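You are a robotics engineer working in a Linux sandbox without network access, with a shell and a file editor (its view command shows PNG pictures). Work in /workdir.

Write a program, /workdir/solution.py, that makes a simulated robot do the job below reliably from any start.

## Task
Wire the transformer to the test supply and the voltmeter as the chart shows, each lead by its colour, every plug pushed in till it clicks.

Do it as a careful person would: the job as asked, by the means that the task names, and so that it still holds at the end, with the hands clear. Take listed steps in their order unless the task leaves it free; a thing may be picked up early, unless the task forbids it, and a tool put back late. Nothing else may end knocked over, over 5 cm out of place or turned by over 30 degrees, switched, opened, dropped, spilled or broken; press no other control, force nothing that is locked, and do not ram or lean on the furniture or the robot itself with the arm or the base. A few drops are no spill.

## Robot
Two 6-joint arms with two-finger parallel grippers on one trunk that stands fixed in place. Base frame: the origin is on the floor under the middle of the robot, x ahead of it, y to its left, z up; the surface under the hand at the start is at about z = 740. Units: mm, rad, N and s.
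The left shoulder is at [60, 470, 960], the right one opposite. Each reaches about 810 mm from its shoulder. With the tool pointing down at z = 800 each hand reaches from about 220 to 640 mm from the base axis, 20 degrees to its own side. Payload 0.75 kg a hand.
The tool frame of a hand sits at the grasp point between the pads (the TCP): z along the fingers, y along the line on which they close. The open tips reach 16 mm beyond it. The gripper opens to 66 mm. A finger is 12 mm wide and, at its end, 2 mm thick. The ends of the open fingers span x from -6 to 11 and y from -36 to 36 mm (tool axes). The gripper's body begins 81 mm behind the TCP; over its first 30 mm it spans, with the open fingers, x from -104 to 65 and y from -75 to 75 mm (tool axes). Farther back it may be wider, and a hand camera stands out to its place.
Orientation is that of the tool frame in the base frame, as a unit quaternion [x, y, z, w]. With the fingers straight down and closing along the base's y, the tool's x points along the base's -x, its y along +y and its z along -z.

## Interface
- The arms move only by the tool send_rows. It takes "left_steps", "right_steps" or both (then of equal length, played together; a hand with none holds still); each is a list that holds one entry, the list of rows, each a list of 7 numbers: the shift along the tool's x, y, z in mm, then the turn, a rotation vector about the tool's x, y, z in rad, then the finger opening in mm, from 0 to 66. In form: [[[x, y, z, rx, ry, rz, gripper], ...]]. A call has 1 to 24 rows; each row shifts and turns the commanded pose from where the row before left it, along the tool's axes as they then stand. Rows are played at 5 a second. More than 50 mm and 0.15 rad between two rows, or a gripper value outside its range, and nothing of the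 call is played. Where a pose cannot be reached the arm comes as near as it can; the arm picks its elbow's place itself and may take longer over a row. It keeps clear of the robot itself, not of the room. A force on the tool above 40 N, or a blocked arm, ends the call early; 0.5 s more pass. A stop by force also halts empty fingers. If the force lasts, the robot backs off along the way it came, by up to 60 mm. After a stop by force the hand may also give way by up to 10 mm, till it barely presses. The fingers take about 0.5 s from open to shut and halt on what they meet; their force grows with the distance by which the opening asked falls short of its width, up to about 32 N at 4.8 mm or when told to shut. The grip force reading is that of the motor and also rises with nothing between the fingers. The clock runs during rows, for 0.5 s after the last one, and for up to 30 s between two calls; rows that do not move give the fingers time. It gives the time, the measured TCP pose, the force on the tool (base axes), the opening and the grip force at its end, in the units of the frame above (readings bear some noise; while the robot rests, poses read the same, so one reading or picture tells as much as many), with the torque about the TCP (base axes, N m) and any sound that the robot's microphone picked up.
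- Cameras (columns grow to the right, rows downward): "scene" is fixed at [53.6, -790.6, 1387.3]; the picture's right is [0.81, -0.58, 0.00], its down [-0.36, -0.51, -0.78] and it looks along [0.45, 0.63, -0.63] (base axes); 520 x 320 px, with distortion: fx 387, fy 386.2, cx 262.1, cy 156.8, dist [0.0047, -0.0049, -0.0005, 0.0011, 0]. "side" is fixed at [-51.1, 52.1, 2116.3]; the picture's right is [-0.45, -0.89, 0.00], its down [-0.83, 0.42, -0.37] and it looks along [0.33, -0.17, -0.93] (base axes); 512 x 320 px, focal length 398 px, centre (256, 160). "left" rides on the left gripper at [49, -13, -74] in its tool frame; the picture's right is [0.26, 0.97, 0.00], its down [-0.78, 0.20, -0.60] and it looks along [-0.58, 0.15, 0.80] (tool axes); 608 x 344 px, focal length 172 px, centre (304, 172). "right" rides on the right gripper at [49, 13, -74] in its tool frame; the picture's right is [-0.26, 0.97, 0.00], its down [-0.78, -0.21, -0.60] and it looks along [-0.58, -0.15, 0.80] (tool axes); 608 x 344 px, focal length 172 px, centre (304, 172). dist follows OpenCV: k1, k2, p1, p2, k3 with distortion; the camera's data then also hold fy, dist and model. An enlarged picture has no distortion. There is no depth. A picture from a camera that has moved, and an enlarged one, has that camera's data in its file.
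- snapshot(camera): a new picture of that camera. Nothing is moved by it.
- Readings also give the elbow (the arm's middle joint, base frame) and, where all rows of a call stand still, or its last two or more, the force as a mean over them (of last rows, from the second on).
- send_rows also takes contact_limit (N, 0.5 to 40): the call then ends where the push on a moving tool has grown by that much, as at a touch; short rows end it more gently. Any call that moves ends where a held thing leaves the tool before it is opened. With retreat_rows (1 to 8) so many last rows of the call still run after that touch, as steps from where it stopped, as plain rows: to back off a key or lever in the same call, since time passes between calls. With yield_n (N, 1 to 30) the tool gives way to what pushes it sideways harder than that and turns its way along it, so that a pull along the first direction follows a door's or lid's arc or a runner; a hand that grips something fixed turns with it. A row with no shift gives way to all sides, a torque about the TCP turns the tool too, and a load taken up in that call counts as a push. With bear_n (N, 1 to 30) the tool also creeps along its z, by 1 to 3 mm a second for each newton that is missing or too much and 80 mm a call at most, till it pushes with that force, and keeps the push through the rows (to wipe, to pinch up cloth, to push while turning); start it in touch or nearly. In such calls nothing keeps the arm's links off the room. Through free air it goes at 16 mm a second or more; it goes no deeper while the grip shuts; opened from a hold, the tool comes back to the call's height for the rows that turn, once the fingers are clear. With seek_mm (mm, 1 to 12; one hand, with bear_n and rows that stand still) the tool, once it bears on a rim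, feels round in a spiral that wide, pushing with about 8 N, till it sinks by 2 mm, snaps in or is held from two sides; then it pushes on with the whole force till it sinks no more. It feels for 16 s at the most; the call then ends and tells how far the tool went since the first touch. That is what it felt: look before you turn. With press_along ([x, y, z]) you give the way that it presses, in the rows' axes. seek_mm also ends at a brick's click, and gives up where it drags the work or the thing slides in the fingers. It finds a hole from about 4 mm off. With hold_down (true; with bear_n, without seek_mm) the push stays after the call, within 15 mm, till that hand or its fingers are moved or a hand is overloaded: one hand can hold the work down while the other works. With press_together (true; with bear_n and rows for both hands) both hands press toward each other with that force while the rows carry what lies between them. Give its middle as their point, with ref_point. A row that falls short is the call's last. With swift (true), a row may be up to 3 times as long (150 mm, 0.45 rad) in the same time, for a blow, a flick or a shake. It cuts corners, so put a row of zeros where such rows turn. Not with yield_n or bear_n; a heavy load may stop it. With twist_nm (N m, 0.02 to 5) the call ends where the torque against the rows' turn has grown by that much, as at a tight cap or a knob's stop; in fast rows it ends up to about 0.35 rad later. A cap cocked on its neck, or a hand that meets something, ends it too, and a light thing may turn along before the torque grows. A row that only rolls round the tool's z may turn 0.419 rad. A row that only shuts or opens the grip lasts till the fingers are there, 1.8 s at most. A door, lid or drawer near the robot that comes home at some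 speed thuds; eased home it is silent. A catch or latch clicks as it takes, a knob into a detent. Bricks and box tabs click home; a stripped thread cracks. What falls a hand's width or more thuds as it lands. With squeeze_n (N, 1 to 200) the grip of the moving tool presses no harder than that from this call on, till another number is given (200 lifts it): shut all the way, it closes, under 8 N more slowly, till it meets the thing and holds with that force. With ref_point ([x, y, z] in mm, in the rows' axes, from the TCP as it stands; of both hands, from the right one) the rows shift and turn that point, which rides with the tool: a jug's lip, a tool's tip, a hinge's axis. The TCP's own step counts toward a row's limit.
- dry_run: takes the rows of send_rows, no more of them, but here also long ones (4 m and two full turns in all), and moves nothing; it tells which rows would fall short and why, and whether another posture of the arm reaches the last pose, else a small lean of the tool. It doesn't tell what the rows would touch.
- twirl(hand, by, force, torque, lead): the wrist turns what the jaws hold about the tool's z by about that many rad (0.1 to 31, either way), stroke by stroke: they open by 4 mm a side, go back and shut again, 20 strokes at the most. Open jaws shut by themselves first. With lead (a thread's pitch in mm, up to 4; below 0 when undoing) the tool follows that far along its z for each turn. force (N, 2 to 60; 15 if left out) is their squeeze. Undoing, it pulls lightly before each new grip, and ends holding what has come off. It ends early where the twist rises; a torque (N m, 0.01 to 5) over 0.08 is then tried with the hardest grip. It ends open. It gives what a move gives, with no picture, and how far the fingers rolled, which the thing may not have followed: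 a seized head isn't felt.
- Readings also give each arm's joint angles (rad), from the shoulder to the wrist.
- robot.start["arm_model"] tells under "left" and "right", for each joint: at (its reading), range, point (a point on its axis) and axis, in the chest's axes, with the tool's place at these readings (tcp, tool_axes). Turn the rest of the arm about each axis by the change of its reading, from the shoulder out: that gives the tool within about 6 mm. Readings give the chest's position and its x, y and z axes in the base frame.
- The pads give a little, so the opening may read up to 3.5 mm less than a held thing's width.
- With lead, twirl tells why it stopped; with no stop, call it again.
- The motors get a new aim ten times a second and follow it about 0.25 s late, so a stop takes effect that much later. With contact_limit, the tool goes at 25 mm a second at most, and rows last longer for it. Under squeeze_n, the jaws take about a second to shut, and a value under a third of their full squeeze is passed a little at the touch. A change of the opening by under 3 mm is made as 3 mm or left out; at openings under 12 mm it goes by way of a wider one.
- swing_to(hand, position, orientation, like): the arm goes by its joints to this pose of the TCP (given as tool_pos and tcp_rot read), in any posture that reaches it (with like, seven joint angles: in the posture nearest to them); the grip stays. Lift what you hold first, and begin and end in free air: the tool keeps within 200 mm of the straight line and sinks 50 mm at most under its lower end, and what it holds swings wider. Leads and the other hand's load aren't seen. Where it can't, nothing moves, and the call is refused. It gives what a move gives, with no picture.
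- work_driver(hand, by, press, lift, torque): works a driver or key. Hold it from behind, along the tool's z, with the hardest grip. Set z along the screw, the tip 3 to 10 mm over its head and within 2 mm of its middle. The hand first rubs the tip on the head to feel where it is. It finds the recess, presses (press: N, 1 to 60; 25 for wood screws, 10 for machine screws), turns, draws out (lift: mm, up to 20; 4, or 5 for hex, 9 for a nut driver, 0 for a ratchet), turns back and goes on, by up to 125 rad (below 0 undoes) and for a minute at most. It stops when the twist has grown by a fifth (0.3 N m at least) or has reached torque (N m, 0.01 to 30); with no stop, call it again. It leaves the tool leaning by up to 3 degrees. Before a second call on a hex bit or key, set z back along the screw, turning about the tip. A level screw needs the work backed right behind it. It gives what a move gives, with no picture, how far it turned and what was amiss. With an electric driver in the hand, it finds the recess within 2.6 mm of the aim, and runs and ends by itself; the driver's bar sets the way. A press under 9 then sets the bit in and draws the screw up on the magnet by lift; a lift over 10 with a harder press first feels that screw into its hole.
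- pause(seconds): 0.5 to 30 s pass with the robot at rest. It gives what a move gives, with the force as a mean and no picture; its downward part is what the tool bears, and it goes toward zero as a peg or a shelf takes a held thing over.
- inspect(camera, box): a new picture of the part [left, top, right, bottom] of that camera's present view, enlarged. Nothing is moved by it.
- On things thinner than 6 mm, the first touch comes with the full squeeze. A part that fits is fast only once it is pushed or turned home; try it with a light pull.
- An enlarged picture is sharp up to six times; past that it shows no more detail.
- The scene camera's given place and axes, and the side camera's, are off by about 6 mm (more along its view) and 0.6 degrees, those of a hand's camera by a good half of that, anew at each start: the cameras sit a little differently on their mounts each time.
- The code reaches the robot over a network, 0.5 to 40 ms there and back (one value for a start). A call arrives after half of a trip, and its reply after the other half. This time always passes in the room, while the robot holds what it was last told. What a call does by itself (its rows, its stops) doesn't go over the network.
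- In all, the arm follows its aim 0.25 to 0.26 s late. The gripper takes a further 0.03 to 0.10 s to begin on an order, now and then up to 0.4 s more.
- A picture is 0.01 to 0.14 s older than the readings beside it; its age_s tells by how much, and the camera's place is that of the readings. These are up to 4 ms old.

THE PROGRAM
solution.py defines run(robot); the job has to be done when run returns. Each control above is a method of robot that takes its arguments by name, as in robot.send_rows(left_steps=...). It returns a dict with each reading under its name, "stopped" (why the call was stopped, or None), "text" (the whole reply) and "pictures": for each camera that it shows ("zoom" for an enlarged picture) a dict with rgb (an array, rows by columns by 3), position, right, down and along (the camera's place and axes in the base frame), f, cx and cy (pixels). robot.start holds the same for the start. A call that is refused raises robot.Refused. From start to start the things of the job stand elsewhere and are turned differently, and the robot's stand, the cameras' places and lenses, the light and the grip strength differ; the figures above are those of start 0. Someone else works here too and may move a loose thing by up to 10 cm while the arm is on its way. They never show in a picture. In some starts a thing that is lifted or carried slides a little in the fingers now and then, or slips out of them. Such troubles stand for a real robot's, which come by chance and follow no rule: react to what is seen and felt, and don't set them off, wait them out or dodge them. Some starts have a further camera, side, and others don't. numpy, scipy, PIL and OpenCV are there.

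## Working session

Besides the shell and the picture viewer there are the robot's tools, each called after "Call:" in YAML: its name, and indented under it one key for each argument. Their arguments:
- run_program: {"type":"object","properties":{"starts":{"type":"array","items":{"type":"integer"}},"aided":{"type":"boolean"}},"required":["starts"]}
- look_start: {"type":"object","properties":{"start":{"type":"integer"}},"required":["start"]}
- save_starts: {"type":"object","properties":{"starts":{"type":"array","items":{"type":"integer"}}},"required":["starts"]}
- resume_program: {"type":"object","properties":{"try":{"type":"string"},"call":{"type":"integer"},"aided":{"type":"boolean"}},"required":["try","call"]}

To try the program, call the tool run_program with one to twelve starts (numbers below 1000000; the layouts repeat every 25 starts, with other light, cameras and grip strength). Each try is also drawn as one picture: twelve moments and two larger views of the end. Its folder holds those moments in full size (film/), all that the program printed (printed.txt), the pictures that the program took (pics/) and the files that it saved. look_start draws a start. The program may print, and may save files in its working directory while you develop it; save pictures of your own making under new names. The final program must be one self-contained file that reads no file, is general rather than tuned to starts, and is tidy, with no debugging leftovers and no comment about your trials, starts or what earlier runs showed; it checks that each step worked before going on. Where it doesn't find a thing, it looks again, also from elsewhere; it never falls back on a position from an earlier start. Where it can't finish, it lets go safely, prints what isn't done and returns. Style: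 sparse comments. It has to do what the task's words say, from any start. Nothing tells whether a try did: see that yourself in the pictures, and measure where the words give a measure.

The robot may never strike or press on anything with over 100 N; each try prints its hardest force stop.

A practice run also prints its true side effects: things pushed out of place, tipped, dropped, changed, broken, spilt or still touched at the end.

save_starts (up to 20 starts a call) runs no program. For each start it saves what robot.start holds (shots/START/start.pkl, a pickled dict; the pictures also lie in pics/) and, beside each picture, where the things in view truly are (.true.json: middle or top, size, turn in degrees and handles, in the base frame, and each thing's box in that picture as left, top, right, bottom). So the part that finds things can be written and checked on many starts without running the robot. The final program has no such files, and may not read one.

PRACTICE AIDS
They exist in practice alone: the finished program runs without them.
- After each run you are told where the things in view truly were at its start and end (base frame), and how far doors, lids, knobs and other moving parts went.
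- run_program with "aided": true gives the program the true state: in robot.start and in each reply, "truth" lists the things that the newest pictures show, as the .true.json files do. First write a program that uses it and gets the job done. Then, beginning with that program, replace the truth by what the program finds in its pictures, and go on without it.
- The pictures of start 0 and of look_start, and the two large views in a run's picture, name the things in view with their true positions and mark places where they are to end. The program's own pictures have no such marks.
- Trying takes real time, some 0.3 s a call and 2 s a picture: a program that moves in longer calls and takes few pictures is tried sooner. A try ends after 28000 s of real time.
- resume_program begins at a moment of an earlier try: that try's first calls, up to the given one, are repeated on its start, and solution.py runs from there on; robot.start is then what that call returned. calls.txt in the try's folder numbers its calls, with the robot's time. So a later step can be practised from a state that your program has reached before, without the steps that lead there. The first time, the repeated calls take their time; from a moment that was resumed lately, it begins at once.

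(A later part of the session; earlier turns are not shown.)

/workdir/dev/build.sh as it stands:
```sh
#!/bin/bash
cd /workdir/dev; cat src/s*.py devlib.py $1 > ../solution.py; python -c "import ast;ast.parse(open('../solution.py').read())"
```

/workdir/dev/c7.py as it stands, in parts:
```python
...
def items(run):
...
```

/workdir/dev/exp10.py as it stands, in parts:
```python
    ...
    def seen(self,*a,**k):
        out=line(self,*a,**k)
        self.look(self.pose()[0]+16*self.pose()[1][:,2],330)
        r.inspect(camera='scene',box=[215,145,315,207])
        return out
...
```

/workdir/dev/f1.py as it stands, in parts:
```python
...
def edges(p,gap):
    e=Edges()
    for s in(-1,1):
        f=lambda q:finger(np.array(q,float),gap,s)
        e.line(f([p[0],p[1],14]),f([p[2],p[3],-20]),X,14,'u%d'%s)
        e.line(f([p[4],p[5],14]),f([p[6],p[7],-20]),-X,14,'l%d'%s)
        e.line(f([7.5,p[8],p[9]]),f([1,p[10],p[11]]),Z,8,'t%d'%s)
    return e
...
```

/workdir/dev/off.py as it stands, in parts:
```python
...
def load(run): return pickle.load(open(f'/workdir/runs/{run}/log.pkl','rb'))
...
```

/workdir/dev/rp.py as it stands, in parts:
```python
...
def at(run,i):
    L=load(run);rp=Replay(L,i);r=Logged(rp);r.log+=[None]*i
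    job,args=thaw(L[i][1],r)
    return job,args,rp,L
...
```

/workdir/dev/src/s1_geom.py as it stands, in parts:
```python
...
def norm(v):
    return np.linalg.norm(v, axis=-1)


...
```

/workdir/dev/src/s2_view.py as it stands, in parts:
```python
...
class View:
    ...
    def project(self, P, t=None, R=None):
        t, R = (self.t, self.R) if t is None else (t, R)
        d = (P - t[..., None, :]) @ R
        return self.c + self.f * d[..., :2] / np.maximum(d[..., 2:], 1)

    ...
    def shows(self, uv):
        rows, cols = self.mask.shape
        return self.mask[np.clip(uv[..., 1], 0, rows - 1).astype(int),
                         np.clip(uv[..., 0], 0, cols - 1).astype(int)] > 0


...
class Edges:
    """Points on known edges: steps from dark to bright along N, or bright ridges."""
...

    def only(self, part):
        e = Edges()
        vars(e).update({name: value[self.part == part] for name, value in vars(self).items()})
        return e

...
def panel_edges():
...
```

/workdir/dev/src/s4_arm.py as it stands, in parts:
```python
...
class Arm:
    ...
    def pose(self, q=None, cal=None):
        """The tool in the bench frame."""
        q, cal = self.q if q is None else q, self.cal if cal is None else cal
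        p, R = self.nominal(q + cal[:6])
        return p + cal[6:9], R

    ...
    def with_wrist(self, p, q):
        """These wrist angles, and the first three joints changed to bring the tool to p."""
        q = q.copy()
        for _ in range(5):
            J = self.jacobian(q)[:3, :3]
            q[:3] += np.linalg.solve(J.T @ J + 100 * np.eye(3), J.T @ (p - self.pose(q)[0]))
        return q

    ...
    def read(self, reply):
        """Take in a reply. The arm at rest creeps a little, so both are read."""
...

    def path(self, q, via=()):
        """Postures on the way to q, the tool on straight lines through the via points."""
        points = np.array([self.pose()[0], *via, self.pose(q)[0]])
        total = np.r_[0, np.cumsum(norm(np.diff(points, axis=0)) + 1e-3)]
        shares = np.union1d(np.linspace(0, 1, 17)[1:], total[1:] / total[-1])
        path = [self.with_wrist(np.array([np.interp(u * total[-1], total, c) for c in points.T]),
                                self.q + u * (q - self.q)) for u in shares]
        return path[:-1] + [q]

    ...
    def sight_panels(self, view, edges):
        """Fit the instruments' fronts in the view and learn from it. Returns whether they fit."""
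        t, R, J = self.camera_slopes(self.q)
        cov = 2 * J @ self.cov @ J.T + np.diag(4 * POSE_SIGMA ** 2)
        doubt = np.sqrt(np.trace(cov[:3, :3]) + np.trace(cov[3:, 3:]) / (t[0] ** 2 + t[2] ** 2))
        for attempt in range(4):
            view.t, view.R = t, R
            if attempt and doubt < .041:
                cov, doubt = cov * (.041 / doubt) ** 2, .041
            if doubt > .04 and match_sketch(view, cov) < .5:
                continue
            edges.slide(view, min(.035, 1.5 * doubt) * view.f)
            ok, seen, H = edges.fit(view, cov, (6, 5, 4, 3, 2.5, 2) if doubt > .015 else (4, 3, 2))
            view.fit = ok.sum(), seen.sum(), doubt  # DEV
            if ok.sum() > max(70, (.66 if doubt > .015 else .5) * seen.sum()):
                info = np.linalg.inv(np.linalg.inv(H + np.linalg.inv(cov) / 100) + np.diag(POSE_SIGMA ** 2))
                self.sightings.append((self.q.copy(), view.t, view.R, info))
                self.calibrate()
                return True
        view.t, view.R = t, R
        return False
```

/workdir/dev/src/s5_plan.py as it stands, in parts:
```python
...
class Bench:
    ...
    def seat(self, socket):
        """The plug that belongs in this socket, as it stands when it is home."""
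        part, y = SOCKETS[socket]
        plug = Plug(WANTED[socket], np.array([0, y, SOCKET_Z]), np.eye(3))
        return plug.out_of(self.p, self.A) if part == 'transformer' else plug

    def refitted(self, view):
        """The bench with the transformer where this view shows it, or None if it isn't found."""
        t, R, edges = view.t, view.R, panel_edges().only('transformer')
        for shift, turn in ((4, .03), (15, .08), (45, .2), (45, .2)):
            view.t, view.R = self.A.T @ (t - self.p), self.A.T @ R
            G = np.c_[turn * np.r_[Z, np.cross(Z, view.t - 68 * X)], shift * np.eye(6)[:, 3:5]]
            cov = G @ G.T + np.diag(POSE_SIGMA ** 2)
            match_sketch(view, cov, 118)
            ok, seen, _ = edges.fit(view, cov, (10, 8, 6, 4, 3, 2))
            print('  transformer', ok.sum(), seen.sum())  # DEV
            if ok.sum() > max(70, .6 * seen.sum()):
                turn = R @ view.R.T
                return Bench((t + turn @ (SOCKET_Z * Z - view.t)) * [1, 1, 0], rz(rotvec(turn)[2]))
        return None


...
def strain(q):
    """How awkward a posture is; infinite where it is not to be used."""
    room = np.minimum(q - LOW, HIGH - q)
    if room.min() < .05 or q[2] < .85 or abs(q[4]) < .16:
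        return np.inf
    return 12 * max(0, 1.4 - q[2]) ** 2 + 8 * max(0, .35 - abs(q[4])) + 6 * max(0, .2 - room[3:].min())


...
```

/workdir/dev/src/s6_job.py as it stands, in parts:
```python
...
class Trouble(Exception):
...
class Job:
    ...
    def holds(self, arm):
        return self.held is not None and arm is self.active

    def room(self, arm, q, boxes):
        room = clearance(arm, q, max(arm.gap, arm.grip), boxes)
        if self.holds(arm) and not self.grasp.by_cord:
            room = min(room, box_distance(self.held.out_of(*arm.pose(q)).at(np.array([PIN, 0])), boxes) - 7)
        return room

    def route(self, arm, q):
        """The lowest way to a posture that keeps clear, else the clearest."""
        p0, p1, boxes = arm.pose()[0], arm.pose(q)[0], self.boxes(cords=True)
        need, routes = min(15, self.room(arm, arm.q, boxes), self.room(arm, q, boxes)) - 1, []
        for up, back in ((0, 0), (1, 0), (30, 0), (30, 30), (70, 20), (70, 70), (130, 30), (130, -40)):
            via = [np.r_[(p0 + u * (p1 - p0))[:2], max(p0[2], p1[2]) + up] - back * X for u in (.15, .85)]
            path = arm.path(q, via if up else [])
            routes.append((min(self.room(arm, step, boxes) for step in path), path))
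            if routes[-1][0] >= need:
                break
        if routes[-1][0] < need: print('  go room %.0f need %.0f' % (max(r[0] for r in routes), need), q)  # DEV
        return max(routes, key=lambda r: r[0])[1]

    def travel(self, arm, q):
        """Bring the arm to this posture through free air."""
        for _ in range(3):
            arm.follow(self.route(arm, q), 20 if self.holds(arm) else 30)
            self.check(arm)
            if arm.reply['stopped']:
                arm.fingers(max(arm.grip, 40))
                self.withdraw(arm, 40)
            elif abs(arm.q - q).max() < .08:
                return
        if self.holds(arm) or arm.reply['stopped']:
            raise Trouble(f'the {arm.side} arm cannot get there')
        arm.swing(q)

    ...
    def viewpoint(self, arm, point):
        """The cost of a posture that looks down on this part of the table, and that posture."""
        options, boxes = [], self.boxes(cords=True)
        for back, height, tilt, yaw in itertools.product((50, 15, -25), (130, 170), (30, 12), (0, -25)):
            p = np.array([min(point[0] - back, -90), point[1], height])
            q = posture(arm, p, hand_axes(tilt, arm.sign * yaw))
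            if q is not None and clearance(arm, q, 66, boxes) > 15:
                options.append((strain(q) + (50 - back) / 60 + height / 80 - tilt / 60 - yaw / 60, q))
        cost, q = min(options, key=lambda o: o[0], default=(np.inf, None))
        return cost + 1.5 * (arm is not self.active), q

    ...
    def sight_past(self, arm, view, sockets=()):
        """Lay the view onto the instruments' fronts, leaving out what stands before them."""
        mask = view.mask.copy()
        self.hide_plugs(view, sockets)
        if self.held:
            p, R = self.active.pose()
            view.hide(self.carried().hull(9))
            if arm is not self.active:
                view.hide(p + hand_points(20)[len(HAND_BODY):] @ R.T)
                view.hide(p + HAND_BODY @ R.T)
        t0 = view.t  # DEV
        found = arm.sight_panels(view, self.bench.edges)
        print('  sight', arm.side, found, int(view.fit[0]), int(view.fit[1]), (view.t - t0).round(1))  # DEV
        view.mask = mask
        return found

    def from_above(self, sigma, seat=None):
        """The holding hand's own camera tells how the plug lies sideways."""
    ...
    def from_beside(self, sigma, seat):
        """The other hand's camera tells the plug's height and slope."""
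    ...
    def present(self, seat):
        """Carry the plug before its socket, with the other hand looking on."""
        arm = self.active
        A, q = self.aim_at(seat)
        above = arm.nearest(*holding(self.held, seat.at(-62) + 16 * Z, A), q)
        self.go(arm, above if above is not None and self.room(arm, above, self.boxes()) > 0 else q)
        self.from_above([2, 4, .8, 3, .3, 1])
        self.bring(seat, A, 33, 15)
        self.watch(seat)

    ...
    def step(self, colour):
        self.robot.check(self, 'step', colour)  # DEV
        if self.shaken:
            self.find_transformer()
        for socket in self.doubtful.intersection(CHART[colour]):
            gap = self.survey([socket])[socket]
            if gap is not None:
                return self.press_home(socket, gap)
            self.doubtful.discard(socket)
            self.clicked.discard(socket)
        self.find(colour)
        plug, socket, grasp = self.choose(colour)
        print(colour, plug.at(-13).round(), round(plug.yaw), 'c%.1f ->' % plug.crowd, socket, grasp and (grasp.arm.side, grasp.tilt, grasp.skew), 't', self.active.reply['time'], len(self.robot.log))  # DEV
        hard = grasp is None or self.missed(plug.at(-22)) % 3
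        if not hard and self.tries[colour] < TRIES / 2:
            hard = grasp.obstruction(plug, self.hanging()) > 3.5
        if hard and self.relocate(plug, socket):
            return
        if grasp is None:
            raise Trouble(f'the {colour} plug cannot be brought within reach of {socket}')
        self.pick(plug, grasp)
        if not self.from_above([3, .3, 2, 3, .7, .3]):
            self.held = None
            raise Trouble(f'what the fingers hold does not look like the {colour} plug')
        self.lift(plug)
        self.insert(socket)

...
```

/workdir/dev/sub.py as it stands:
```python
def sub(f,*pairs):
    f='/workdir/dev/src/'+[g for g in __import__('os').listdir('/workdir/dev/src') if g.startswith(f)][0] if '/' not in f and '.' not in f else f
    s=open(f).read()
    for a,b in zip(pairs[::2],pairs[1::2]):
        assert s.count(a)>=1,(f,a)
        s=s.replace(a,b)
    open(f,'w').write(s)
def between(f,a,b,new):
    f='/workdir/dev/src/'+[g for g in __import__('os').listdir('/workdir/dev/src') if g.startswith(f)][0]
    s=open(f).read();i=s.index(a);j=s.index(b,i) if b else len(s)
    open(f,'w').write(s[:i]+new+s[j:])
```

View /workdir/v/m.png

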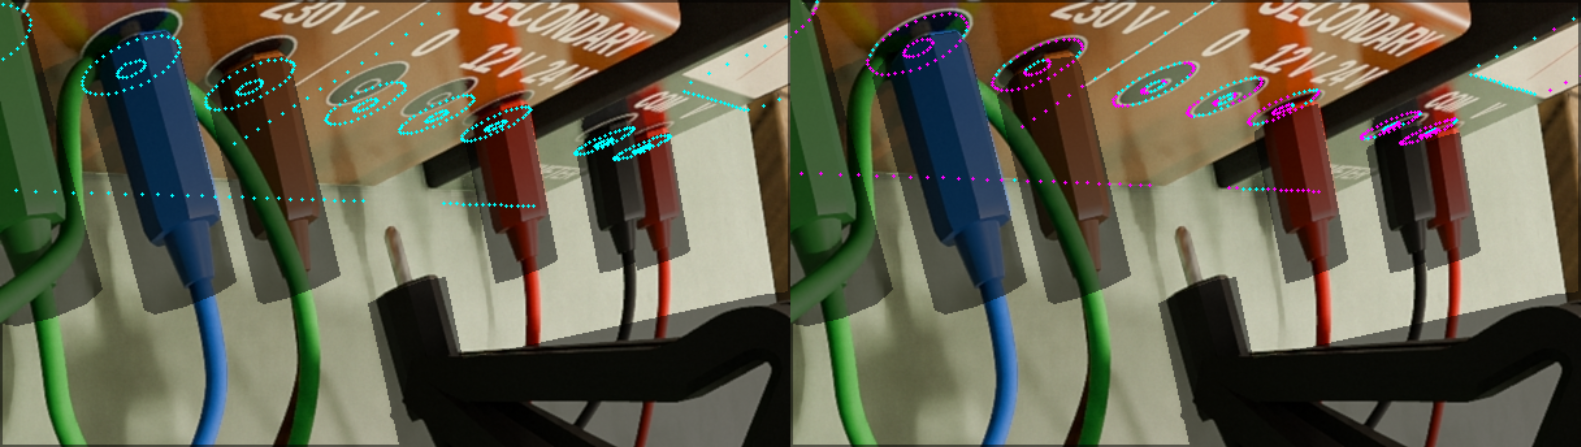

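```bash
cd /workdir/dev; python - <<'P'
exec(open('sub.py').read())
sub('s2','''    def only(self, part):
        e = Edges()
        vars(e).update({name: value[self.part == part] for name, value in vars(self).items()})
''','''    def only(self, chosen):
        e = Edges()
        vars(e).update({name: value[chosen] for name, value in vars(self).items()})
''')
sub('s5','''        t, R, edges = view.t, view.R, panel_edges().only('transformer')
''','''        t, R, edges = view.t, view.R, panel_edges().only(self.edges.part == 'transformer')
''')
sub('s4','''            if ok.sum() > max(70, (.66 if doubt > .015 else .5) * seen.sum()):
''','''            share = ok.sum() / max(1, seen.sum())
            if ok.sum() > 70 and share > (.66 if doubt > .015 else .5) or ok.sum() > 30 and share > .8 and doubt < .02:
''','''    def path(self, q, via=()):
        """Postures on the way to q, the tool on straight lines through the via points."""
        points = np.array([self.pose()[0], *via, self.pose(q)[0]])
''','''    def path(self, start, q, via=()):
        """Postures on the way from start to q, the tool on straight lines through the via points."""
        points = np.array([self.pose(start)[0], *via, self.pose(q)[0]])
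''','''                                self.q + u * (q - self.q)) for u in shares]''','''                                start + u * (q - start)) for u in shares]''')
between('s6','''    def route(self, arm, q):''','''    def travel(''','''    def routes(self, arm, q):
        """Ways to a posture, the lowest first. A lead is carried high, or it would rake the wired cords."""
        p0, p1 = arm.pose()[0], arm.pose(q)[0]
        high = self.holds(arm) and not self.grasp.by_cord and self.seated and norm((p1 - p0)[:2]) > 45
        for up, back in ((0, 0), (1, 0), (30, 0), (30, 30), (70, 0), (70, 30), (70, 70), (130, 30), (130, -40)):
            if up >= 70 or not high:
                shares = (.03, .97) if high else (.15, .85)
                via = [np.r_[(p0 + u * (p1 - p0))[:2], max(p0[2], p1[2]) + up] - back * X for u in shares]
                yield arm.path(arm.q, q, via if up else [])
        if not self.holds(arm):
            free = np.array([-60, p1[1], 320])
            stops = [arm.q, arm.with_wrist(free, arm.q), arm.with_wrist(free, q), q]
            yield [step for a, b in zip(stops, stops[1:]) for step in arm.path(a, b)]

    def route(self, arm, q):
        """The first way to a posture that keeps clear, else the clearest."""
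        boxes, tried = self.boxes(cords=True), []
        need = min(15, self.room(arm, arm.q, boxes), self.room(arm, q, boxes)) - 1
        for path in self.routes(arm, q):
            tried.append((min(self.room(arm, step, boxes) for step in path), path))
            if tried[-1][0] >= need:
                break
        if tried[-1][0] < need: print('  go room %.0f need %.0f' % (max(r[0] for r in tried), need), q)  # DEV
        return max(tried, key=lambda r: r[0])[1]

''')
sub('s6','''                options.append((strain(q) + (50 - back) / 60 + height / 80 - tilt / 60 - yaw / 60, q))''',
'''                twist = max(0, abs(q[3]) - 1.6)
                options.append((strain(q) + twist + (50 - back - tilt - yaw) / 60 + height / 80, q))''',
'''        found = arm.sight_panels(view, self.bench.edges)
''','''        found = arm.sight_panels(view, self.bench.edges.only(view.shows(view.project(self.bench.edges.P))))
''','''        if not self.from_above([3, .3, 2, 3, .7, .3]):
            self.held = None
            raise Trouble(f'what the fingers hold does not look like the {colour} plug')
''','''        self.from_above([3, .3, 2, 3, .7, .3])
''','''        self.from_above([2, 4, .8, 3, .3, 1])
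''','''        if not self.from_above([2, 4, .8, 3, .3, 1]):
            raise Trouble(f'what the fingers hold does not look like the {seat.colour} plug')
''')
P
grep -n "arm.path\|\.path(" src/*.py; python - <<'P'
exec(open('rp.py').read())
L=load('027_start32');i=[i for i,(n,kw,r) in enumerate(L) if n=='check' and i<931][-1]
job,args,rp,L=at('027_start32',i)
print(job.from_beside([2,8,.5,2.5,.3,2],job.bench.seat(args[0])))
L=load('027_start25');i=[i for i,(n,kw,r) in enumerate(L) if n=='check' and i<915][-1]
job,args,rp,L=at('027_start25',i)
try: job.step(*args)
except End as e: print(e)
a=job.arms[1];q=np.array([-0.02,-0.17,2.47,-2.91,-0.65,-0.49])
a.read(L[914][2]) if L[914][2] else None
print([round(min(job.room(a,s,job.boxes(True)) for s in p)) for p in job.routes(a,q)])
P
```

```text
src/s6_job.py:65:                yield arm.path(arm.q, q, via if up else [])
src/s6_job.py:69:            yield [step for a, b in zip(stops, stops[1:]) for step in arm.path(a, b)]
  sight left True 176 180 [-1.6 -0.2 -0.6]
  held [33.7 -0.1 29.5] ax 30.0 -0.2 0.48 0.95 E[-2.1  0.7  1. ] y1 p-3/3 931
True
  see black [-169.5 -268.8    6.5] 38 0.97 0.95 c0.0 E[-1.6 -0.4  0.5] y-0 p3/0 912
  see black [-213.8 -212.1    6.3] 38 0.60 0.80 c0.0 E[-1.9 -0.7  0.3] y-0 p0/0 914
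black [-214. -212.    6.] 38 c0.0 -> voltmeter COM None t 631.0 915
  SHORT 918 time: 635.3
left_tool_pos: [288.9, 399.0, 998.3]
left_tcp_rot: [0.983, 0.084, 0.164, -0.015]
left_force: [6.6, -5.3, -1.0]
left_moment: [-0.1, -0.24, -0.05]
left_finger_gap: 65.9
left_grasp_force: 0.0
left_joint angles: [0.464, -0.565, 0.0, 2.33, -0.22, 1.115, -2.438]
left_elbow: [-39.0, 518.9, 1245
  SHORT 919 time: 636.2
left_tool_pos: [288.8, 399.1, 998.2]
left_tcp_rot: [0.983, 0.084, 0.164, -0.015]
left_force: [7.0, -4.2, -0.1]
left_moment: [-0.05, -0.27, -0.02]
left_finger_gap: 65.9
left_grasp_force: 0.1
left_joint angles: [0.464, -0.565, 0.0, 2.332, -0.22, 1.115, -2.438]
left_elbow: [-39.0, 518.9, 12
  SHORT 920 time: 637.0
left_tool_pos: [288.7, 399.1, 998.2]
left_tcp_rot: [0.983, 0.084, 0.164, -0.016]
left_force: [6.7, -3.6, 0.6]
left_moment: [-0.06, -0.25, -0.02]
left_finger_gap: 65.9
left_grasp_force: 0.1
left_joint angles: [0.464, -0.565, 0.0, 2.332, -0.22, 1.115, -2.438]
left_elbow: [-39.0, 518.9, 124
924 send_rows vs snapshot
[-63, -63, -84, -91, -89, -92, -93, -91, -85, 15]
```

```bash
cd /workdir/dev; ./build.sh
```

```text
(no output)
```

Call:
run_program:
  starts: [27,56,35,36,39,41,43,47]
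  aided: true

```text
start 27: the program ran to its end; ended at 683 s after 651 calls; force stops 0; side effects: none; picture: runs/028_start27/film.png
truly, at the start (base frame, mm): brown lead middle [354.0, 143.0, 743.0]; brown plug middle [468.0, 144.0, 746.0], turned -111.0 degrees; brown plug middle [442.0, 77.0, 746.0], turned -111.0 degrees; blue lead middle [282.0, 248.0, 743.0]; blue plug middle [394.0, 257.0, 746.0], turned -105.0 degrees; blue plug middle [376.0, 187.0, 746.0], turned -105.0 degrees; green lead middle [306.0, -36.0, 743.0]; green plug middle [417.0, -19.0, 746.0], turned -100.0 degrees; green plug middle [405.0, -90.0, 746.0], turned -100.0 degrees; black lead middle [282.0, -261.0, 744.0]; black plug middle [395.0, -262.0, 747.0], turned -111.0 degrees; black plug middle [368.0, -337.0, 746.0], turned -112.0 degrees; red lead middle [304.0, -199.0, 744.0]; red plug middle [396.0, -136.0, 746.0], turned -74.0 degrees; red plug middle [416.0, -205.0, 746.0], turned -75.0 degrees; rewound transformer middle [587.0, -50.0, 792.0], turned -90.0 degrees
truly, at the end (base frame, mm): brown lead middle [422.0, 85.0, 763.0]; brown plug middle [507.0, 203.0, 788.0], turned -89.0 degrees; brown plug middle [507.0, -30.0, 788.0], turned -91.0 degrees; blue lead middle [424.0, 85.0, 777.0]; blue plug middle [507.0, 6.0, 788.0], turned -91.0 degrees; blue plug middle [506.0, 165.0, 788.0], turned -89.0 degrees; green lead middle [414.0, 92.0, 771.0]; green plug middle [506.0, 42.0, 788.0], turned -91.0 degrees; green plug middle [506.0, 127.0, 788.0], turned -90.0 degrees; black lead middle [421.0, -153.0, 775.0]; black plug middle [506.0, -235.0, 788.0], turned -91.0 degrees; black plug middle [507.0, -76.0, 787.0], turned -90.0 degrees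; red lead middle [406.0, -210.0, 765.0]; red plug middle [507.0, -148.0, 788.0], turned -90.0 degrees; red plug middle [507.0, -275.0, 788.0], turned -90.0 degrees

start 56: the program ran to its end; ended at 780 s after 773 calls; force stops 0; side effects: none; picture: runs/028_start56/film.png
truly, at the start (base frame, mm): brown lead middle [304.0, 208.0, 743.0]; brown plug middle [416.0, 205.0, 746.0], turned -110.0 degrees; brown plug middle [391.0, 137.0, 746.0], turned -110.0 degrees; blue lead middle [360.0, 297.0, 743.0]; blue plug middle [460.0, 347.0, 746.0], turned -82.0 degrees; blue plug middle [470.0, 276.0, 746.0], turned -82.0 degrees; green lead middle [344.0, 31.0, 743.0]; green plug middle [453.0, 58.0, 746.0], turned -95.0 degrees; green plug middle [447.0, -13.0, 746.0], turned -95.0 degrees; black lead middle [245.0, -183.0, 743.0]; black plug middle [356.0, -167.0, 747.0], turned -103.0 degrees; black plug middle [341.0, -240.0, 746.0], turned -101.0 degrees; red lead middle [348.0, -139.0, 743.0]; red plug middle [429.0, -62.0, 746.0], turned -65.0 degrees; red plug middle [459.0, -128.0, 746.0], turned -65.0 degrees; rewound transformer middle [587.0, 50.0, 792.0], turned -90.0 degrees
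truly, at the end (base frame, mm): brown lead middle [420.0, 189.0, 768.0]; brown plug middle [506.0, 303.0, 788.0], turned -89.0 degrees; brown plug middle [507.0, 70.0, 788.0], turned -91.0 degrees; blue lead middle [426.0, 202.0, 803.0]; blue plug middle [507.0, 106.0, 788.0], turned -90.0 degrees; blue plug middle [506.0, 265.0, 788.0], turned -89.0 degrees; green lead middle [421.0, 207.0, 811.0]; green plug middle [507.0, 142.0, 788.0], turned -90.0 degrees; green plug middle [506.0, 227.0, 788.0], turned -90.0 degrees; black lead middle [421.0, -58.0, 782.0]; black plug middle [506.0, -135.0, 788.0], turned -91.0 degrees; black plug middle [507.0, 23.0, 788.0], turned -88.0 degrees; red lead middle [406.0, -110.0, 764.0]; red plug middle [507.0, -48.0, 788.0], turned -90.0 degrees; red plug middle [506.0, -175.0, 788.0], turned -90.0 degrees

start 35: the program ran to its end; ended at 639 s after 621 calls; force stops 0; side effects: none; picture: runs/028_start35/film.png
truly, at the start (base frame, mm): brown lead middle [273.0, 26.0, 743.0]; brown plug middle [384.0, 37.0, 746.0], turned -103.0 degrees; brown plug middle [368.0, -33.0, 746.0], turned -103.0 degrees; blue lead middle [342.0, 193.0, 743.0]; blue plug middle [439.0, 249.0, 746.0], turned -78.0 degrees; blue plug middle [454.0, 179.0, 746.0], turned -78.0 degrees; green lead middle [336.0, -15.0, 744.0]; green plug middle [447.0, -26.0, 746.0], turned -114.0 degrees; green plug middle [417.0, -92.0, 746.0], turned -115.0 degrees; black lead middle [269.0, -365.0, 743.0]; black plug middle [349.0, -281.0, 746.0], turned -61.0 degrees; black plug middle [378.0, -350.0, 746.0], turned -63.0 degrees; red lead middle [367.0, -260.0, 743.0]; red plug middle [474.0, -225.0, 746.0], turned -91.0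 degrees; red plug middle [473.0, -298.0, 746.0], turned -90.0 degrees; rewound transformer middle [587.0, -50.0, 792.0], turned -90.0 degrees
truly, at the end (base frame, mm): brown lead middle [417.0, 87.0, 774.0]; brown plug middle [507.0, 203.0, 788.0], turned -90.0 degrees; brown plug middle [507.0, -30.0, 788.0], turned -91.0 degrees; blue lead middle [428.0, 89.0, 773.0]; blue plug middle [507.0, 6.0, 788.0], turned -91.0 degrees; blue plug middle [507.0, 165.0, 788.0], turned -89.0 degrees; green lead middle [418.0, 91.0, 766.0]; green plug middle [507.0, 42.0, 788.0], turned -91.0 degrees; green plug middle [507.0, 127.0, 788.0], turned -89.0 degrees; black lead middle [420.0, -160.0, 780.0]; black plug middle [507.0, -235.0, 788.0], turned -91.0 degrees; black plug middle [507.0, -76.0, 788.0], turned -89.0 degrees; red lead middle [405.0, -209.0, 764.0]; red plug middle [506.0, -148.0, 788.0], turned -90.0 degrees; red plug middle [506.0, -275.0, 788.0], turned -90.0 degrees

start 36: the program ran to its end; ended at 1082 s after 905 calls; force stops 1, the hardest at 40 N; side effects: none; picture: runs/028_start36/film.png
truly, at the start (base frame, mm): brown lead middle [304.0, -19.0, 744.0]; brown plug middle [390.0, 63.0, 746.0], turned -64.0 degrees; brown plug middle [408.0, -7.0, 747.0], turned -62.0 degrees; blue lead middle [365.0, 197.0, 743.0]; blue plug middle [477.0, 185.0, 746.0], turned -115.0 degrees; blue plug middle [446.0, 120.0, 746.0], turned -115.0 degrees; green lead middle [329.0, -111.0, 744.0]; green plug middle [437.0, -81.0, 746.0], turned -94.0 degrees; green plug middle [434.0, -152.0, 746.0], turned -92.0 degrees; black lead middle [291.0, -446.0, 743.0]; black plug middle [372.0, -369.0, 746.0], turned -65.0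 degrees; black plug middle [402.0, -434.0, 746.0], turned -65.0 degrees; red lead middle [338.0, -219.0, 743.0]; red plug middle [449.0, -202.0, 746.0], turned -100.0 degrees; red plug middle [437.0, -273.0, 746.0], turned -100.0 degrees; rewound transformer middle [587.0, -100.0, 792.0], turned -90.0 degrees
truly, at the end (base frame, mm): brown lead middle [421.0, 36.0, 763.0]; brown plug middle [507.0, 153.0, 788.0], turned -89.0 degrees; brown plug middle [506.0, -80.0, 788.0], turned -91.0 degrees; blue lead middle [416.0, 175.0, 759.0]; blue plug middle [335.0, 159.0, 747.0], turned 122.0 degrees; blue plug middle [507.0, 115.0, 788.0], turned -91.0 degrees; green lead middle [404.0, 37.0, 765.0]; green plug middle [507.0, 77.0, 788.0], turned -90.0 degrees; green plug middle [506.0, -8.0, 788.0], turned -90.0 degrees; black lead middle [419.0, -209.0, 780.0]; black plug middle [506.0, -285.0, 788.0], turned -91.0 degrees; black plug middle [507.0, -126.0, 788.0], turned -90.0 degrees; red lead middle [406.0, -260.0, 765.0]; red plug middle [507.0, -198.0, 788.0], turned -90.0 degrees; red plug middle [507.0, -325.0, 788.0], turned -90.0 degrees

start 39: the program ran to its end; ended at 612 s after 630 calls; force stops 0; side effects: none; picture: runs/028_start39/film.png
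truly, at the start (base frame, mm): brown lead middle [258.0, 4.0, 744.0]; brown plug middle [362.0, 47.0, 747.0], turned -87.0 degrees; brown plug middle [365.0, -27.0, 746.0], turned -87.0 degrees; blue lead middle [341.0, 257.0, 743.0]; blue plug middle [449.0, 289.0, 746.0], turned -92.0 degrees; blue plug middle [446.0, 217.0, 746.0], turned -92.0 degrees; green lead middle [337.0, 69.0, 743.0]; green plug middle [446.0, 98.0, 746.0], turned -94.0 degrees; green plug middle [440.0, 26.0, 746.0], turned -94.0 degrees; black lead middle [308.0, -342.0, 743.0]; black plug middle [408.0, -290.0, 746.0], turned -81.0 degrees; black plug middle [418.0, -361.0, 746.0], turned -81.0 degrees; red lead middle [282.0, -190.0, 743.0]; red plug middle [383.0, -142.0, 746.0], turned -83.0 degrees; red plug middle [392.0, -213.0, 746.0], turned -83.0 degrees; rewound transformer middle [587.0, -50.0, 792.0], turned -90.0 degrees
truly, at the end (base frame, mm): brown lead middle [418.0, 87.0, 771.0]; brown plug middle [507.0, 203.0, 788.0], turned -89.0 degrees; brown plug middle [507.0, -30.0, 788.0], turned -91.0 degrees; blue lead middle [424.0, 90.0, 779.0]; blue plug middle [506.0, 6.0, 788.0], turned -91.0 degrees; blue plug middle [507.0, 165.0, 788.0], turned -89.0 degrees; green lead middle [404.0, 81.0, 764.0]; green plug middle [506.0, 127.0, 788.0], turned -89.0 degrees; green plug middle [506.0, 42.0, 788.0], turned -90.0 degrees; black lead middle [418.0, -158.0, 783.0]; black plug middle [506.0, -235.0, 788.0], turned -91.0 degrees; black plug middle [506.0, -76.0, 788.0], turned -89.0 degrees; red lead middle [406.0, -210.0, 764.0]; red plug middle [506.0, -148.0, 788.0], turned -90.0 degrees; red plug middle [507.0, -275.0, 788.0], turned -90.0 degrees

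start 41: the program ran to its end; ended at 725 s after 684 calls; force stops 0; side effects: none; picture: runs/028_start41/film.png
truly, at the start (base frame, mm): brown lead middle [323.0, -24.0, 743.0]; brown plug middle [407.0, 50.0, 746.0], turned -68.0 degrees; brown plug middle [435.0, -17.0, 746.0], turned -68.0 degrees; blue lead middle [246.0, 164.0, 743.0]; blue plug middle [355.0, 190.0, 746.0], turned -95.0 degrees; blue plug middle [348.0, 118.0, 746.0], turned -95.0 degrees; green lead middle [304.0, -132.0, 743.0]; green plug middle [393.0, -65.0, 746.0], turned -70.0 degrees; green plug middle [417.0, -132.0, 746.0], turned -74.0 degrees; black lead middle [283.0, -353.0, 743.0]; black plug middle [395.0, -359.0, 746.0], turned -112.0 degrees; black plug middle [368.0, -426.0, 746.0], turned -112.0 degrees; red lead middle [355.0, -229.0, 743.0]; red plug middle [468.0, -232.0, 746.0], turned -111.0 degrees; red plug middle [442.0, -299.0, 746.0], turned -111.0 degrees; rewound transformer middle [587.0, -100.0, 792.0], turned -90.0 degrees
truly, at the end (base frame, mm): brown lead middle [422.0, 36.0, 762.0]; brown plug middle [506.0, 153.0, 788.0], turned -89.0 degrees; brown plug middle [507.0, -80.0, 788.0], turned -91.0 degrees; blue lead middle [435.0, 10.0, 777.0]; blue plug middle [507.0, -44.0, 788.0], turned -90.0 degrees; blue plug middle [507.0, 115.0, 788.0], turned -90.0 degrees; green lead middle [417.0, 37.0, 768.0]; green plug middle [507.0, -8.0, 788.0], turned -90.0 degrees; green plug middle [507.0, 77.0, 788.0], turned -89.0 degrees; black lead middle [418.0, -207.0, 783.0]; black plug middle [506.0, -285.0, 788.0], turned -91.0 degrees; black plug middle [506.0, -126.0, 788.0], turned -90.0 degrees; red lead middle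 [406.0, -261.0, 764.0]; red plug middle [507.0, -198.0, 788.0], turned -90.0 degrees; red plug middle [506.0, -325.0, 788.0], turned -90.0 degrees

start 43: the program ran to its end; ended at 720 s after 687 calls; force stops 0; side effects: none; picture: runs/028_start43/film.png
truly, at the start (base frame, mm): brown lead middle [297.0, 118.0, 744.0]; brown plug middle [409.0, 125.0, 746.0], turned -107.0 degrees; brown plug middle [390.0, 56.0, 746.0], turned -106.0 degrees; blue lead middle [262.0, 186.0, 744.0]; blue plug middle [340.0, 267.0, 746.0], turned -63.0 degrees; blue plug middle [373.0, 203.0, 747.0], turned -63.0 degrees; green lead middle [346.0, -102.0, 743.0]; green plug middle [445.0, -49.0, 746.0], turned -81.0 degrees; green plug middle [456.0, -121.0, 746.0], turned -81.0 degrees; black lead middle [308.0, -360.0, 743.0]; black plug middle [417.0, -331.0, 746.0], turned -94.0 degrees; black plug middle [412.0, -403.0, 746.0], turned -94.0 degrees; red lead middle [321.0, -221.0, 743.0]; red plug middle [424.0, -176.0, 746.0], turned -85.0 degrees; red plug middle [430.0, -248.0, 746.0], turned -85.0 degrees; rewound transformer middle [587.0, -50.0, 792.0], turned -90.0 degrees
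truly, at the end (base frame, mm): brown lead middle [421.0, 86.0, 765.0]; brown plug middle [506.0, 203.0, 788.0], turned -89.0 degrees; brown plug middle [507.0, -30.0, 788.0], turned -91.0 degrees; blue lead middle [431.0, 78.0, 769.0]; blue plug middle [507.0, 6.0, 788.0], turned -91.0 degrees; blue plug middle [507.0, 165.0, 788.0], turned -89.0 degrees; green lead middle [416.0, 90.0, 770.0]; green plug middle [507.0, 42.0, 788.0], turned -91.0 degrees; green plug middle [506.0, 127.0, 788.0], turned -90.0 degrees; black lead middle [419.0, -159.0, 782.0]; black plug middle [507.0, -235.0, 788.0], turned -90.0 degrees; black plug middle [507.0, -76.0, 788.0], turned -89.0 degrees; red lead middle [406.0, -211.0, 764.0]; red plug middle [507.0, -148.0, 788.0], turned -90.0 degrees; red plug middle [506.0, -275.0, 788.0], turned -90.0 degrees

start 47: the program ran to its end; ended at 614 s after 613 calls; force stops 0; side effects: none; picture: runs/028_start47/film.png
truly, at the start (base frame, mm): brown lead middle [317.0, 188.0, 743.0]; brown plug middle [405.0, 252.0, 746.0], turned -72.0 degrees; brown plug middle [431.0, 190.0, 746.0], turned -75.0 degrees; blue lead middle [366.0, 458.0, 743.0]; blue plug middle [474.0, 427.0, 746.0], turned -124.0 degrees; blue plug middle [433.0, 368.0, 746.0], turned -124.0 degrees; green lead middle [252.0, 95.0, 743.0]; green plug middle [364.0, 87.0, 746.0], turned -111.0 degrees; green plug middle [337.0, 24.0, 746.0], turned -111.0 degrees; black lead middle [337.0, -269.0, 743.0]; black plug middle [449.0, -257.0, 746.0], turned -103.0 degrees; black plug middle [433.0, -327.0, 746.0], turned -103.0 degrees; red lead middle [270.0, -35.0, 743.0]; red plug middle [381.0, -26.0, 746.0], turned -104.0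 degrees; red plug middle [364.0, -96.0, 746.0], turned -104.0 degrees; rewound transformer middle [537.0, 50.0, 792.0], turned -90.0 degrees
truly, at the end (base frame, mm): brown lead middle [372.0, 187.0, 763.0]; brown plug middle [456.0, 303.0, 788.0], turned -89.0 degrees; brown plug middle [457.0, 70.0, 788.0], turned -91.0 degrees; blue lead middle [369.0, 188.0, 780.0]; blue plug middle [456.0, 106.0, 788.0], turned -91.0 degrees; blue plug middle [457.0, 265.0, 788.0], turned -89.0 degrees; green lead middle [366.0, 188.0, 766.0]; green plug middle [456.0, 142.0, 788.0], turned -91.0 degrees; green plug middle [456.0, 227.0, 788.0], turned -89.0 degrees; black lead middle [372.0, -60.0, 781.0]; black plug middle [457.0, -135.0, 788.0], turned -91.0 degrees; black plug middle [457.0, 23.0, 788.0], turned -89.0 degrees; red lead middle [357.0, -109.0, 764.0]; red plug middle [457.0, -48.0, 788.0], turned -90.0 degrees; red plug middle [457.0, -175.0, 788.0], turned -90.0 degrees
```

```bash
cd /workdir/dev; ./t.sh 028_start{27,56,35,39,41,43,47,36} | cut -c1-150
```

```text
== 028_start27
green [-110. -32. 6.] -42 c0.0 -> supply earth (left, 35, 0) t 221.1 337
 sight right False 68 145 [0. 0. 0.]
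setback: the plug does not lie in the fingers as it should
 at 362
 transformer at [-0.45 -1.12 0. ] -0.1
black [-160. -298. 7.] -62 c0.0 -> secondary 0 (right, 30, 0) t 607.4 902
 sight right False 28 28 [0. 0. 0.]
 sight left False 27 28 [0. 0. 0.]
done: all ten plugs clicked home
time 683.3 674.6
 n 19 21 19 19 17 15 25 22 17 19 F 20 27 23 23 23 30 29 23 22 25
== 028_start56
brown [-101. 158. 7.] 24 c1.0 -> supply L (left, 30, 0) t 343.5 552
setback: the lead slipped out of the fingers
 at 567
brown [-82. 130. 6.] 33 c1.0 -> supply L (left, 20, 0) t 384.1 618
 sight left False 16 17 [0. 0. 0.]
setback: the plug does not lie in the fingers as it should
 at 643
black [-165. -215. 7.] -13 c0.0 -> voltmeter COM None t 489.8 751
 relocate 2.7 right 15 0 True -18 [-169.48 -213.53 6.5 ] -13 -> [-100. -280. 6.47] 760
black [-138. -310. 8.] -54 c0.0 -> secondary 0 (right, 30, 0) t 693.1 1075
 sight right False 26 28 [0. 0. 0.]
 sight left False 26 26 [0. 0. 0.]
done: all ten plugs clicked home
time 779.5 767.6
 n 15 15 23 18 23 24 26 28 21 31 F 19 21 24 20 33 21 27 39 22 36
== 028_start35
brown [-152. 21. 7.] -14 c0.1 -> primary 230 V (right, 20, 0) t 280.4 428
 sight right False 30 30 [0. 0. 0.]
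black [-116. -301. 6.] -43 c0.0 -> secondary 0 (right, 30, 0) t 562.9 865
 sight left False 8 24 [0. 0. 0.]
done: all ten plugs clicked home
time 639.4 631.2
 n 19 19 22 20 22 18 25 15 25 23 F 32 19 22 27 32 22 23 19 30 30
== 028_start39
red [-138. -89. 7.] 7 c0.2 -> secondary 24 V (right, 20, 0) t 53.2 87
 push True @171 n25 last 20:15.3,-0.7,0.4,20 maxF 24 E[ 1.8 -1.2 -0.6] y0 p0/1
 transformer at [-0.01 -0.3 0. ] 0.0
black [ -97. -301. 6.] -34 c0.0 -> secondary 0 (right, 30, 0) t 539.0 883
 sight left False 28 28 [0. 0. 0.]
done: all ten plugs clicked home
time 612.2 604.0
 n 25 19 17 27 19 21 25 22 15 22 F 24 21 25 30 27 38 32 30 22 27
== 028_start41
blue [-137. 312. 7.] 48 c0.0 -> primary 0 None t 343.4 525
 relocate 9.5 left 15 0 True -18 [-139.99 308.06 6.95] 48 -> [-130. 140. 6.47] 534
blue [-134. 135. 7.] -48 c1.0 -> primary 0 None t 379.9 560
 relocate 13.5 left 15 20 True -18 [-137.23 139.06 7.66] -48 -> [-160. 80. 6.47] 571
black [-144. -317. 6.] -58 c0.0 -> secondary 0 (right, 30, 0) t 649.5 953
 sight left False 28 29 [0. 0. 0.]
done: all ten plugs clicked home
time 724.6 715.7
 n 22 19 17 21 22 21 21 18 21 19 F 33 22 25 26 27 37 21 19 21 26
== 028_start43
brown [-112. 178. 7.] -17 c0.0 -> supply L (left, 30, 0) t 51.0 80
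 STOP 94 stopped in row 5 (left hand): the held thing left the tool; the commanded pose is now the measured one
setback: the lead slipped out of the fingers
 at 95
 transformer at [-0.39 -0.39 0. ] -0.1
green [-63. -60. 6.] -35 c0.0 -> supply earth None t 382.7 566
 relocate 6.2 right 30 0 True -18 [-67.44 -56.78 6.44] -35 -> [-100. 0. 6.47] 575
black [-102. -340. 7.] -47 c0.0 -> secondary 0 (right, 30, 0) t 640.7 943
 sight left False 27 27 [0. 0. 0.]
done: all ten plugs clicked home
time 719.9 711.3
 n 22 20 19 21 22 19 21 19 20 23 F 30 17 18 23 20 20 28 26 20 28
== 028_start47
black [ -45. -355. 7.] -35 c0.0 -> secondary 0 (right, 30, 0) t 539.1 834
 sight left False 27 30 [0. 0. 0.]
done: all ten plugs clicked home
time 613.6 603.1
 n 20 19 17 17 16 15 20 15 18 24 F 27 17 21 19 18 20 20 23 22 26
== 028_start36
blue [-74. 223. 8.] -25 c0.0 -> supply N (left, 25, 0) t 49.5 80
setback: the plug does not lie in the fingers as it should
 at 105
green [-61. 48. 7.] -34 c0.8 -> supply earth (left, 35, 0) t 200.3 287
 push True @382 n23 last 20:15.4,-0.9,0.6,22 maxF 26 E[ 0.9 -1.3 0.5] y-1 p0/1
 transformer at [-1.32 -0.35 0. ] -0.1
blue [-73. 291. 7.] 9 c0.0 -> primary 0 None t 391.3 582
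 relocate 9.5 left 0 0 True -49.3 [-108.99 284.37 5.75] 9 -> [-149.91 283.58 5.75] 591
blue [-176. 316. 8.] 65 c0.0 -> primary 0 None t 425.2 617
 relocate 8.7 left 30 0 True -18 [-178.51 311.89 7.29] 65 -> [-100. 140. 6.47] 626
blue [-124. 133. 7.] -66 c0.8 -> primary 0 None t 461.8 652
 relocate 11.6 left 15 -25 True -119.3 [-148.19 234.21 10.24] -71 -> [-225.47 177.41 10.24] 663
blue [-171. 203. 7.] -121 c0.3 -> primary 0 None t 510.3 689
 relocate 9.9 left 15 0 True -69.3 [-138.4 248.56 8.62] -136 -> [-181.48 290.12 8.62] 698
black [-148. -266. 6.] 24 c0.0 -> voltmeter COM (right, 30, 24) t 662.7 892
 go room 5 need 9 [ 0.67 0.32 2.18 -1.02 0.45 -1.59]
blue [-163. 279. 7.] -167 c0.0 -> primary 0 None t 779.9 1062
 relocate 10.2 left 15 25 True -49.3 [-127.73 285.13 8.32] -177 -> [-261. 266.89 8.32] 1071
 STOP 1085 stopped in row 7 (left hand): the force on the tool passed its limit at 40 N
setback: the lead or the hand caught on something
 at 1086
 transformer at [-1.05 0.24 0. ] -0.0
blue [-186. 261. 7.] -174 c0.0 -> primary 0 None t 829.9 1103
 relocate 10.2 left 15 25 True -49.3 [-149.9 264.98 5.94] -179 -> [-284.13 245.07 5.94] 1112
blue [-183. 234. 8.] -166 c0.0 -> primary 0 None t 877.0 1140
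 relocate 11.7 left 15 0 True -149.3 [-70.14 272.88 9.59] -67 -> [-79.4 194.59 9.59] 1149
blue [-202. 229. 7.] -150 c0.0 -> primary 0 None t 916.5 1175
 relocate 9.4 left 15 0 True -8 [-206.23 226.21 6.67] -150 -> [-100. 140. 6.47] 1184
blue [-114. 148. 7.] -39 c0.7 -> primary 0 None t 963.3 1212
 relocate 11.5 left 30 -25 True -114.3 [-158.89 232.53 8.15] -76 -> [-242.34 186.13 8.15] 1223
setback: the fingers shut to 0.0 mm, not on the blue lead
 at 1235
blue [-121. 135. 6.] -54 c1.0 -> primary 0 None t 1006.6 1243
 relocate 11.7 left 30 -25 True -124.3 [-149.71 237.11 8.18] -69 -> [-225.39 174. 8.18] 1254
 sight left False 6 23 [0. 0. 0.]
not done: the blue plug is not seen to be home in primary 0
time 1082.0 1072.6
 n 16 21 23 21 17 20 16 20 20 F 30 20 26 29 25 27 22 25 29
```

```bash
cd /workdir; ls; ls dev dev/src; wc -l dev/src/*; cat dev/build.sh dev/final.sh
```

```text
dev
pics
runs
shots
solution.py
start0
v
dev:
G.pkl
a1.py
a10.py
a11.py
a2.py
a3.py
a4.py
a5.py
a6.py
a7.py
a8.py
a9.py
b1.py
b2.py
b3.py
b4.py
base.py
build.sh
c1.py
c10.py
c11.py
c12.py
c13.py
c14.py
c15.py
c2.py
c3.py
c4.py
c5.py
c6.py
c7.py
c8.py
c9.py
ck.pkl
d1.py
d2.py
d3.py
d4.py
d5.py
d6.py
d7.py
d8.py
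d9.py
devlib.py
e1.py
e2.py
e3.py
exp1.py
exp10.py
exp11.py
exp2.py
exp3.py
exp4.py
exp5.py
exp6.py
exp7.py
exp8.py
exp9.py
f1.py
final.sh
fits.pkl
g.py
lay.py
mont.py
off.py
old
p.sh
plot.py
replay13.py
rp.py
s.sh
src
sub.py
t.sh
vis0.py

dev/src:
s1_geom.py
s2_view.py
s3_plug.py
s4_arm.py
s5_plan.py
s6_job.py
   85 dev/src/s1_geom.py
  245 dev/src/s2_view.py
  295 dev/src/s3_plug.py
  300 dev/src/s4_arm.py
  175 dev/src/s5_plan.py
  815 dev/src/s6_job.py
 1915 total
#!/bin/bash
cd /workdir/dev; cat src/s*.py devlib.py $1 > ../solution.py; python -c "import ast;ast.parse(open('../solution.py').read())"
#!/bin/bash
cd /workdir/dev; cat src/s*.py | python -c "
import sys,re
out=[]
for l in sys.stdin:
    l=l.rstrip('\n')
    if l.endswith('# DEV'): continue
    out.append(l)
s='\n'.join(out)+'\n'
compile(s,'solution.py','exec');open('../solution.py','w').write(s)"
wc -l ../solution.py
```

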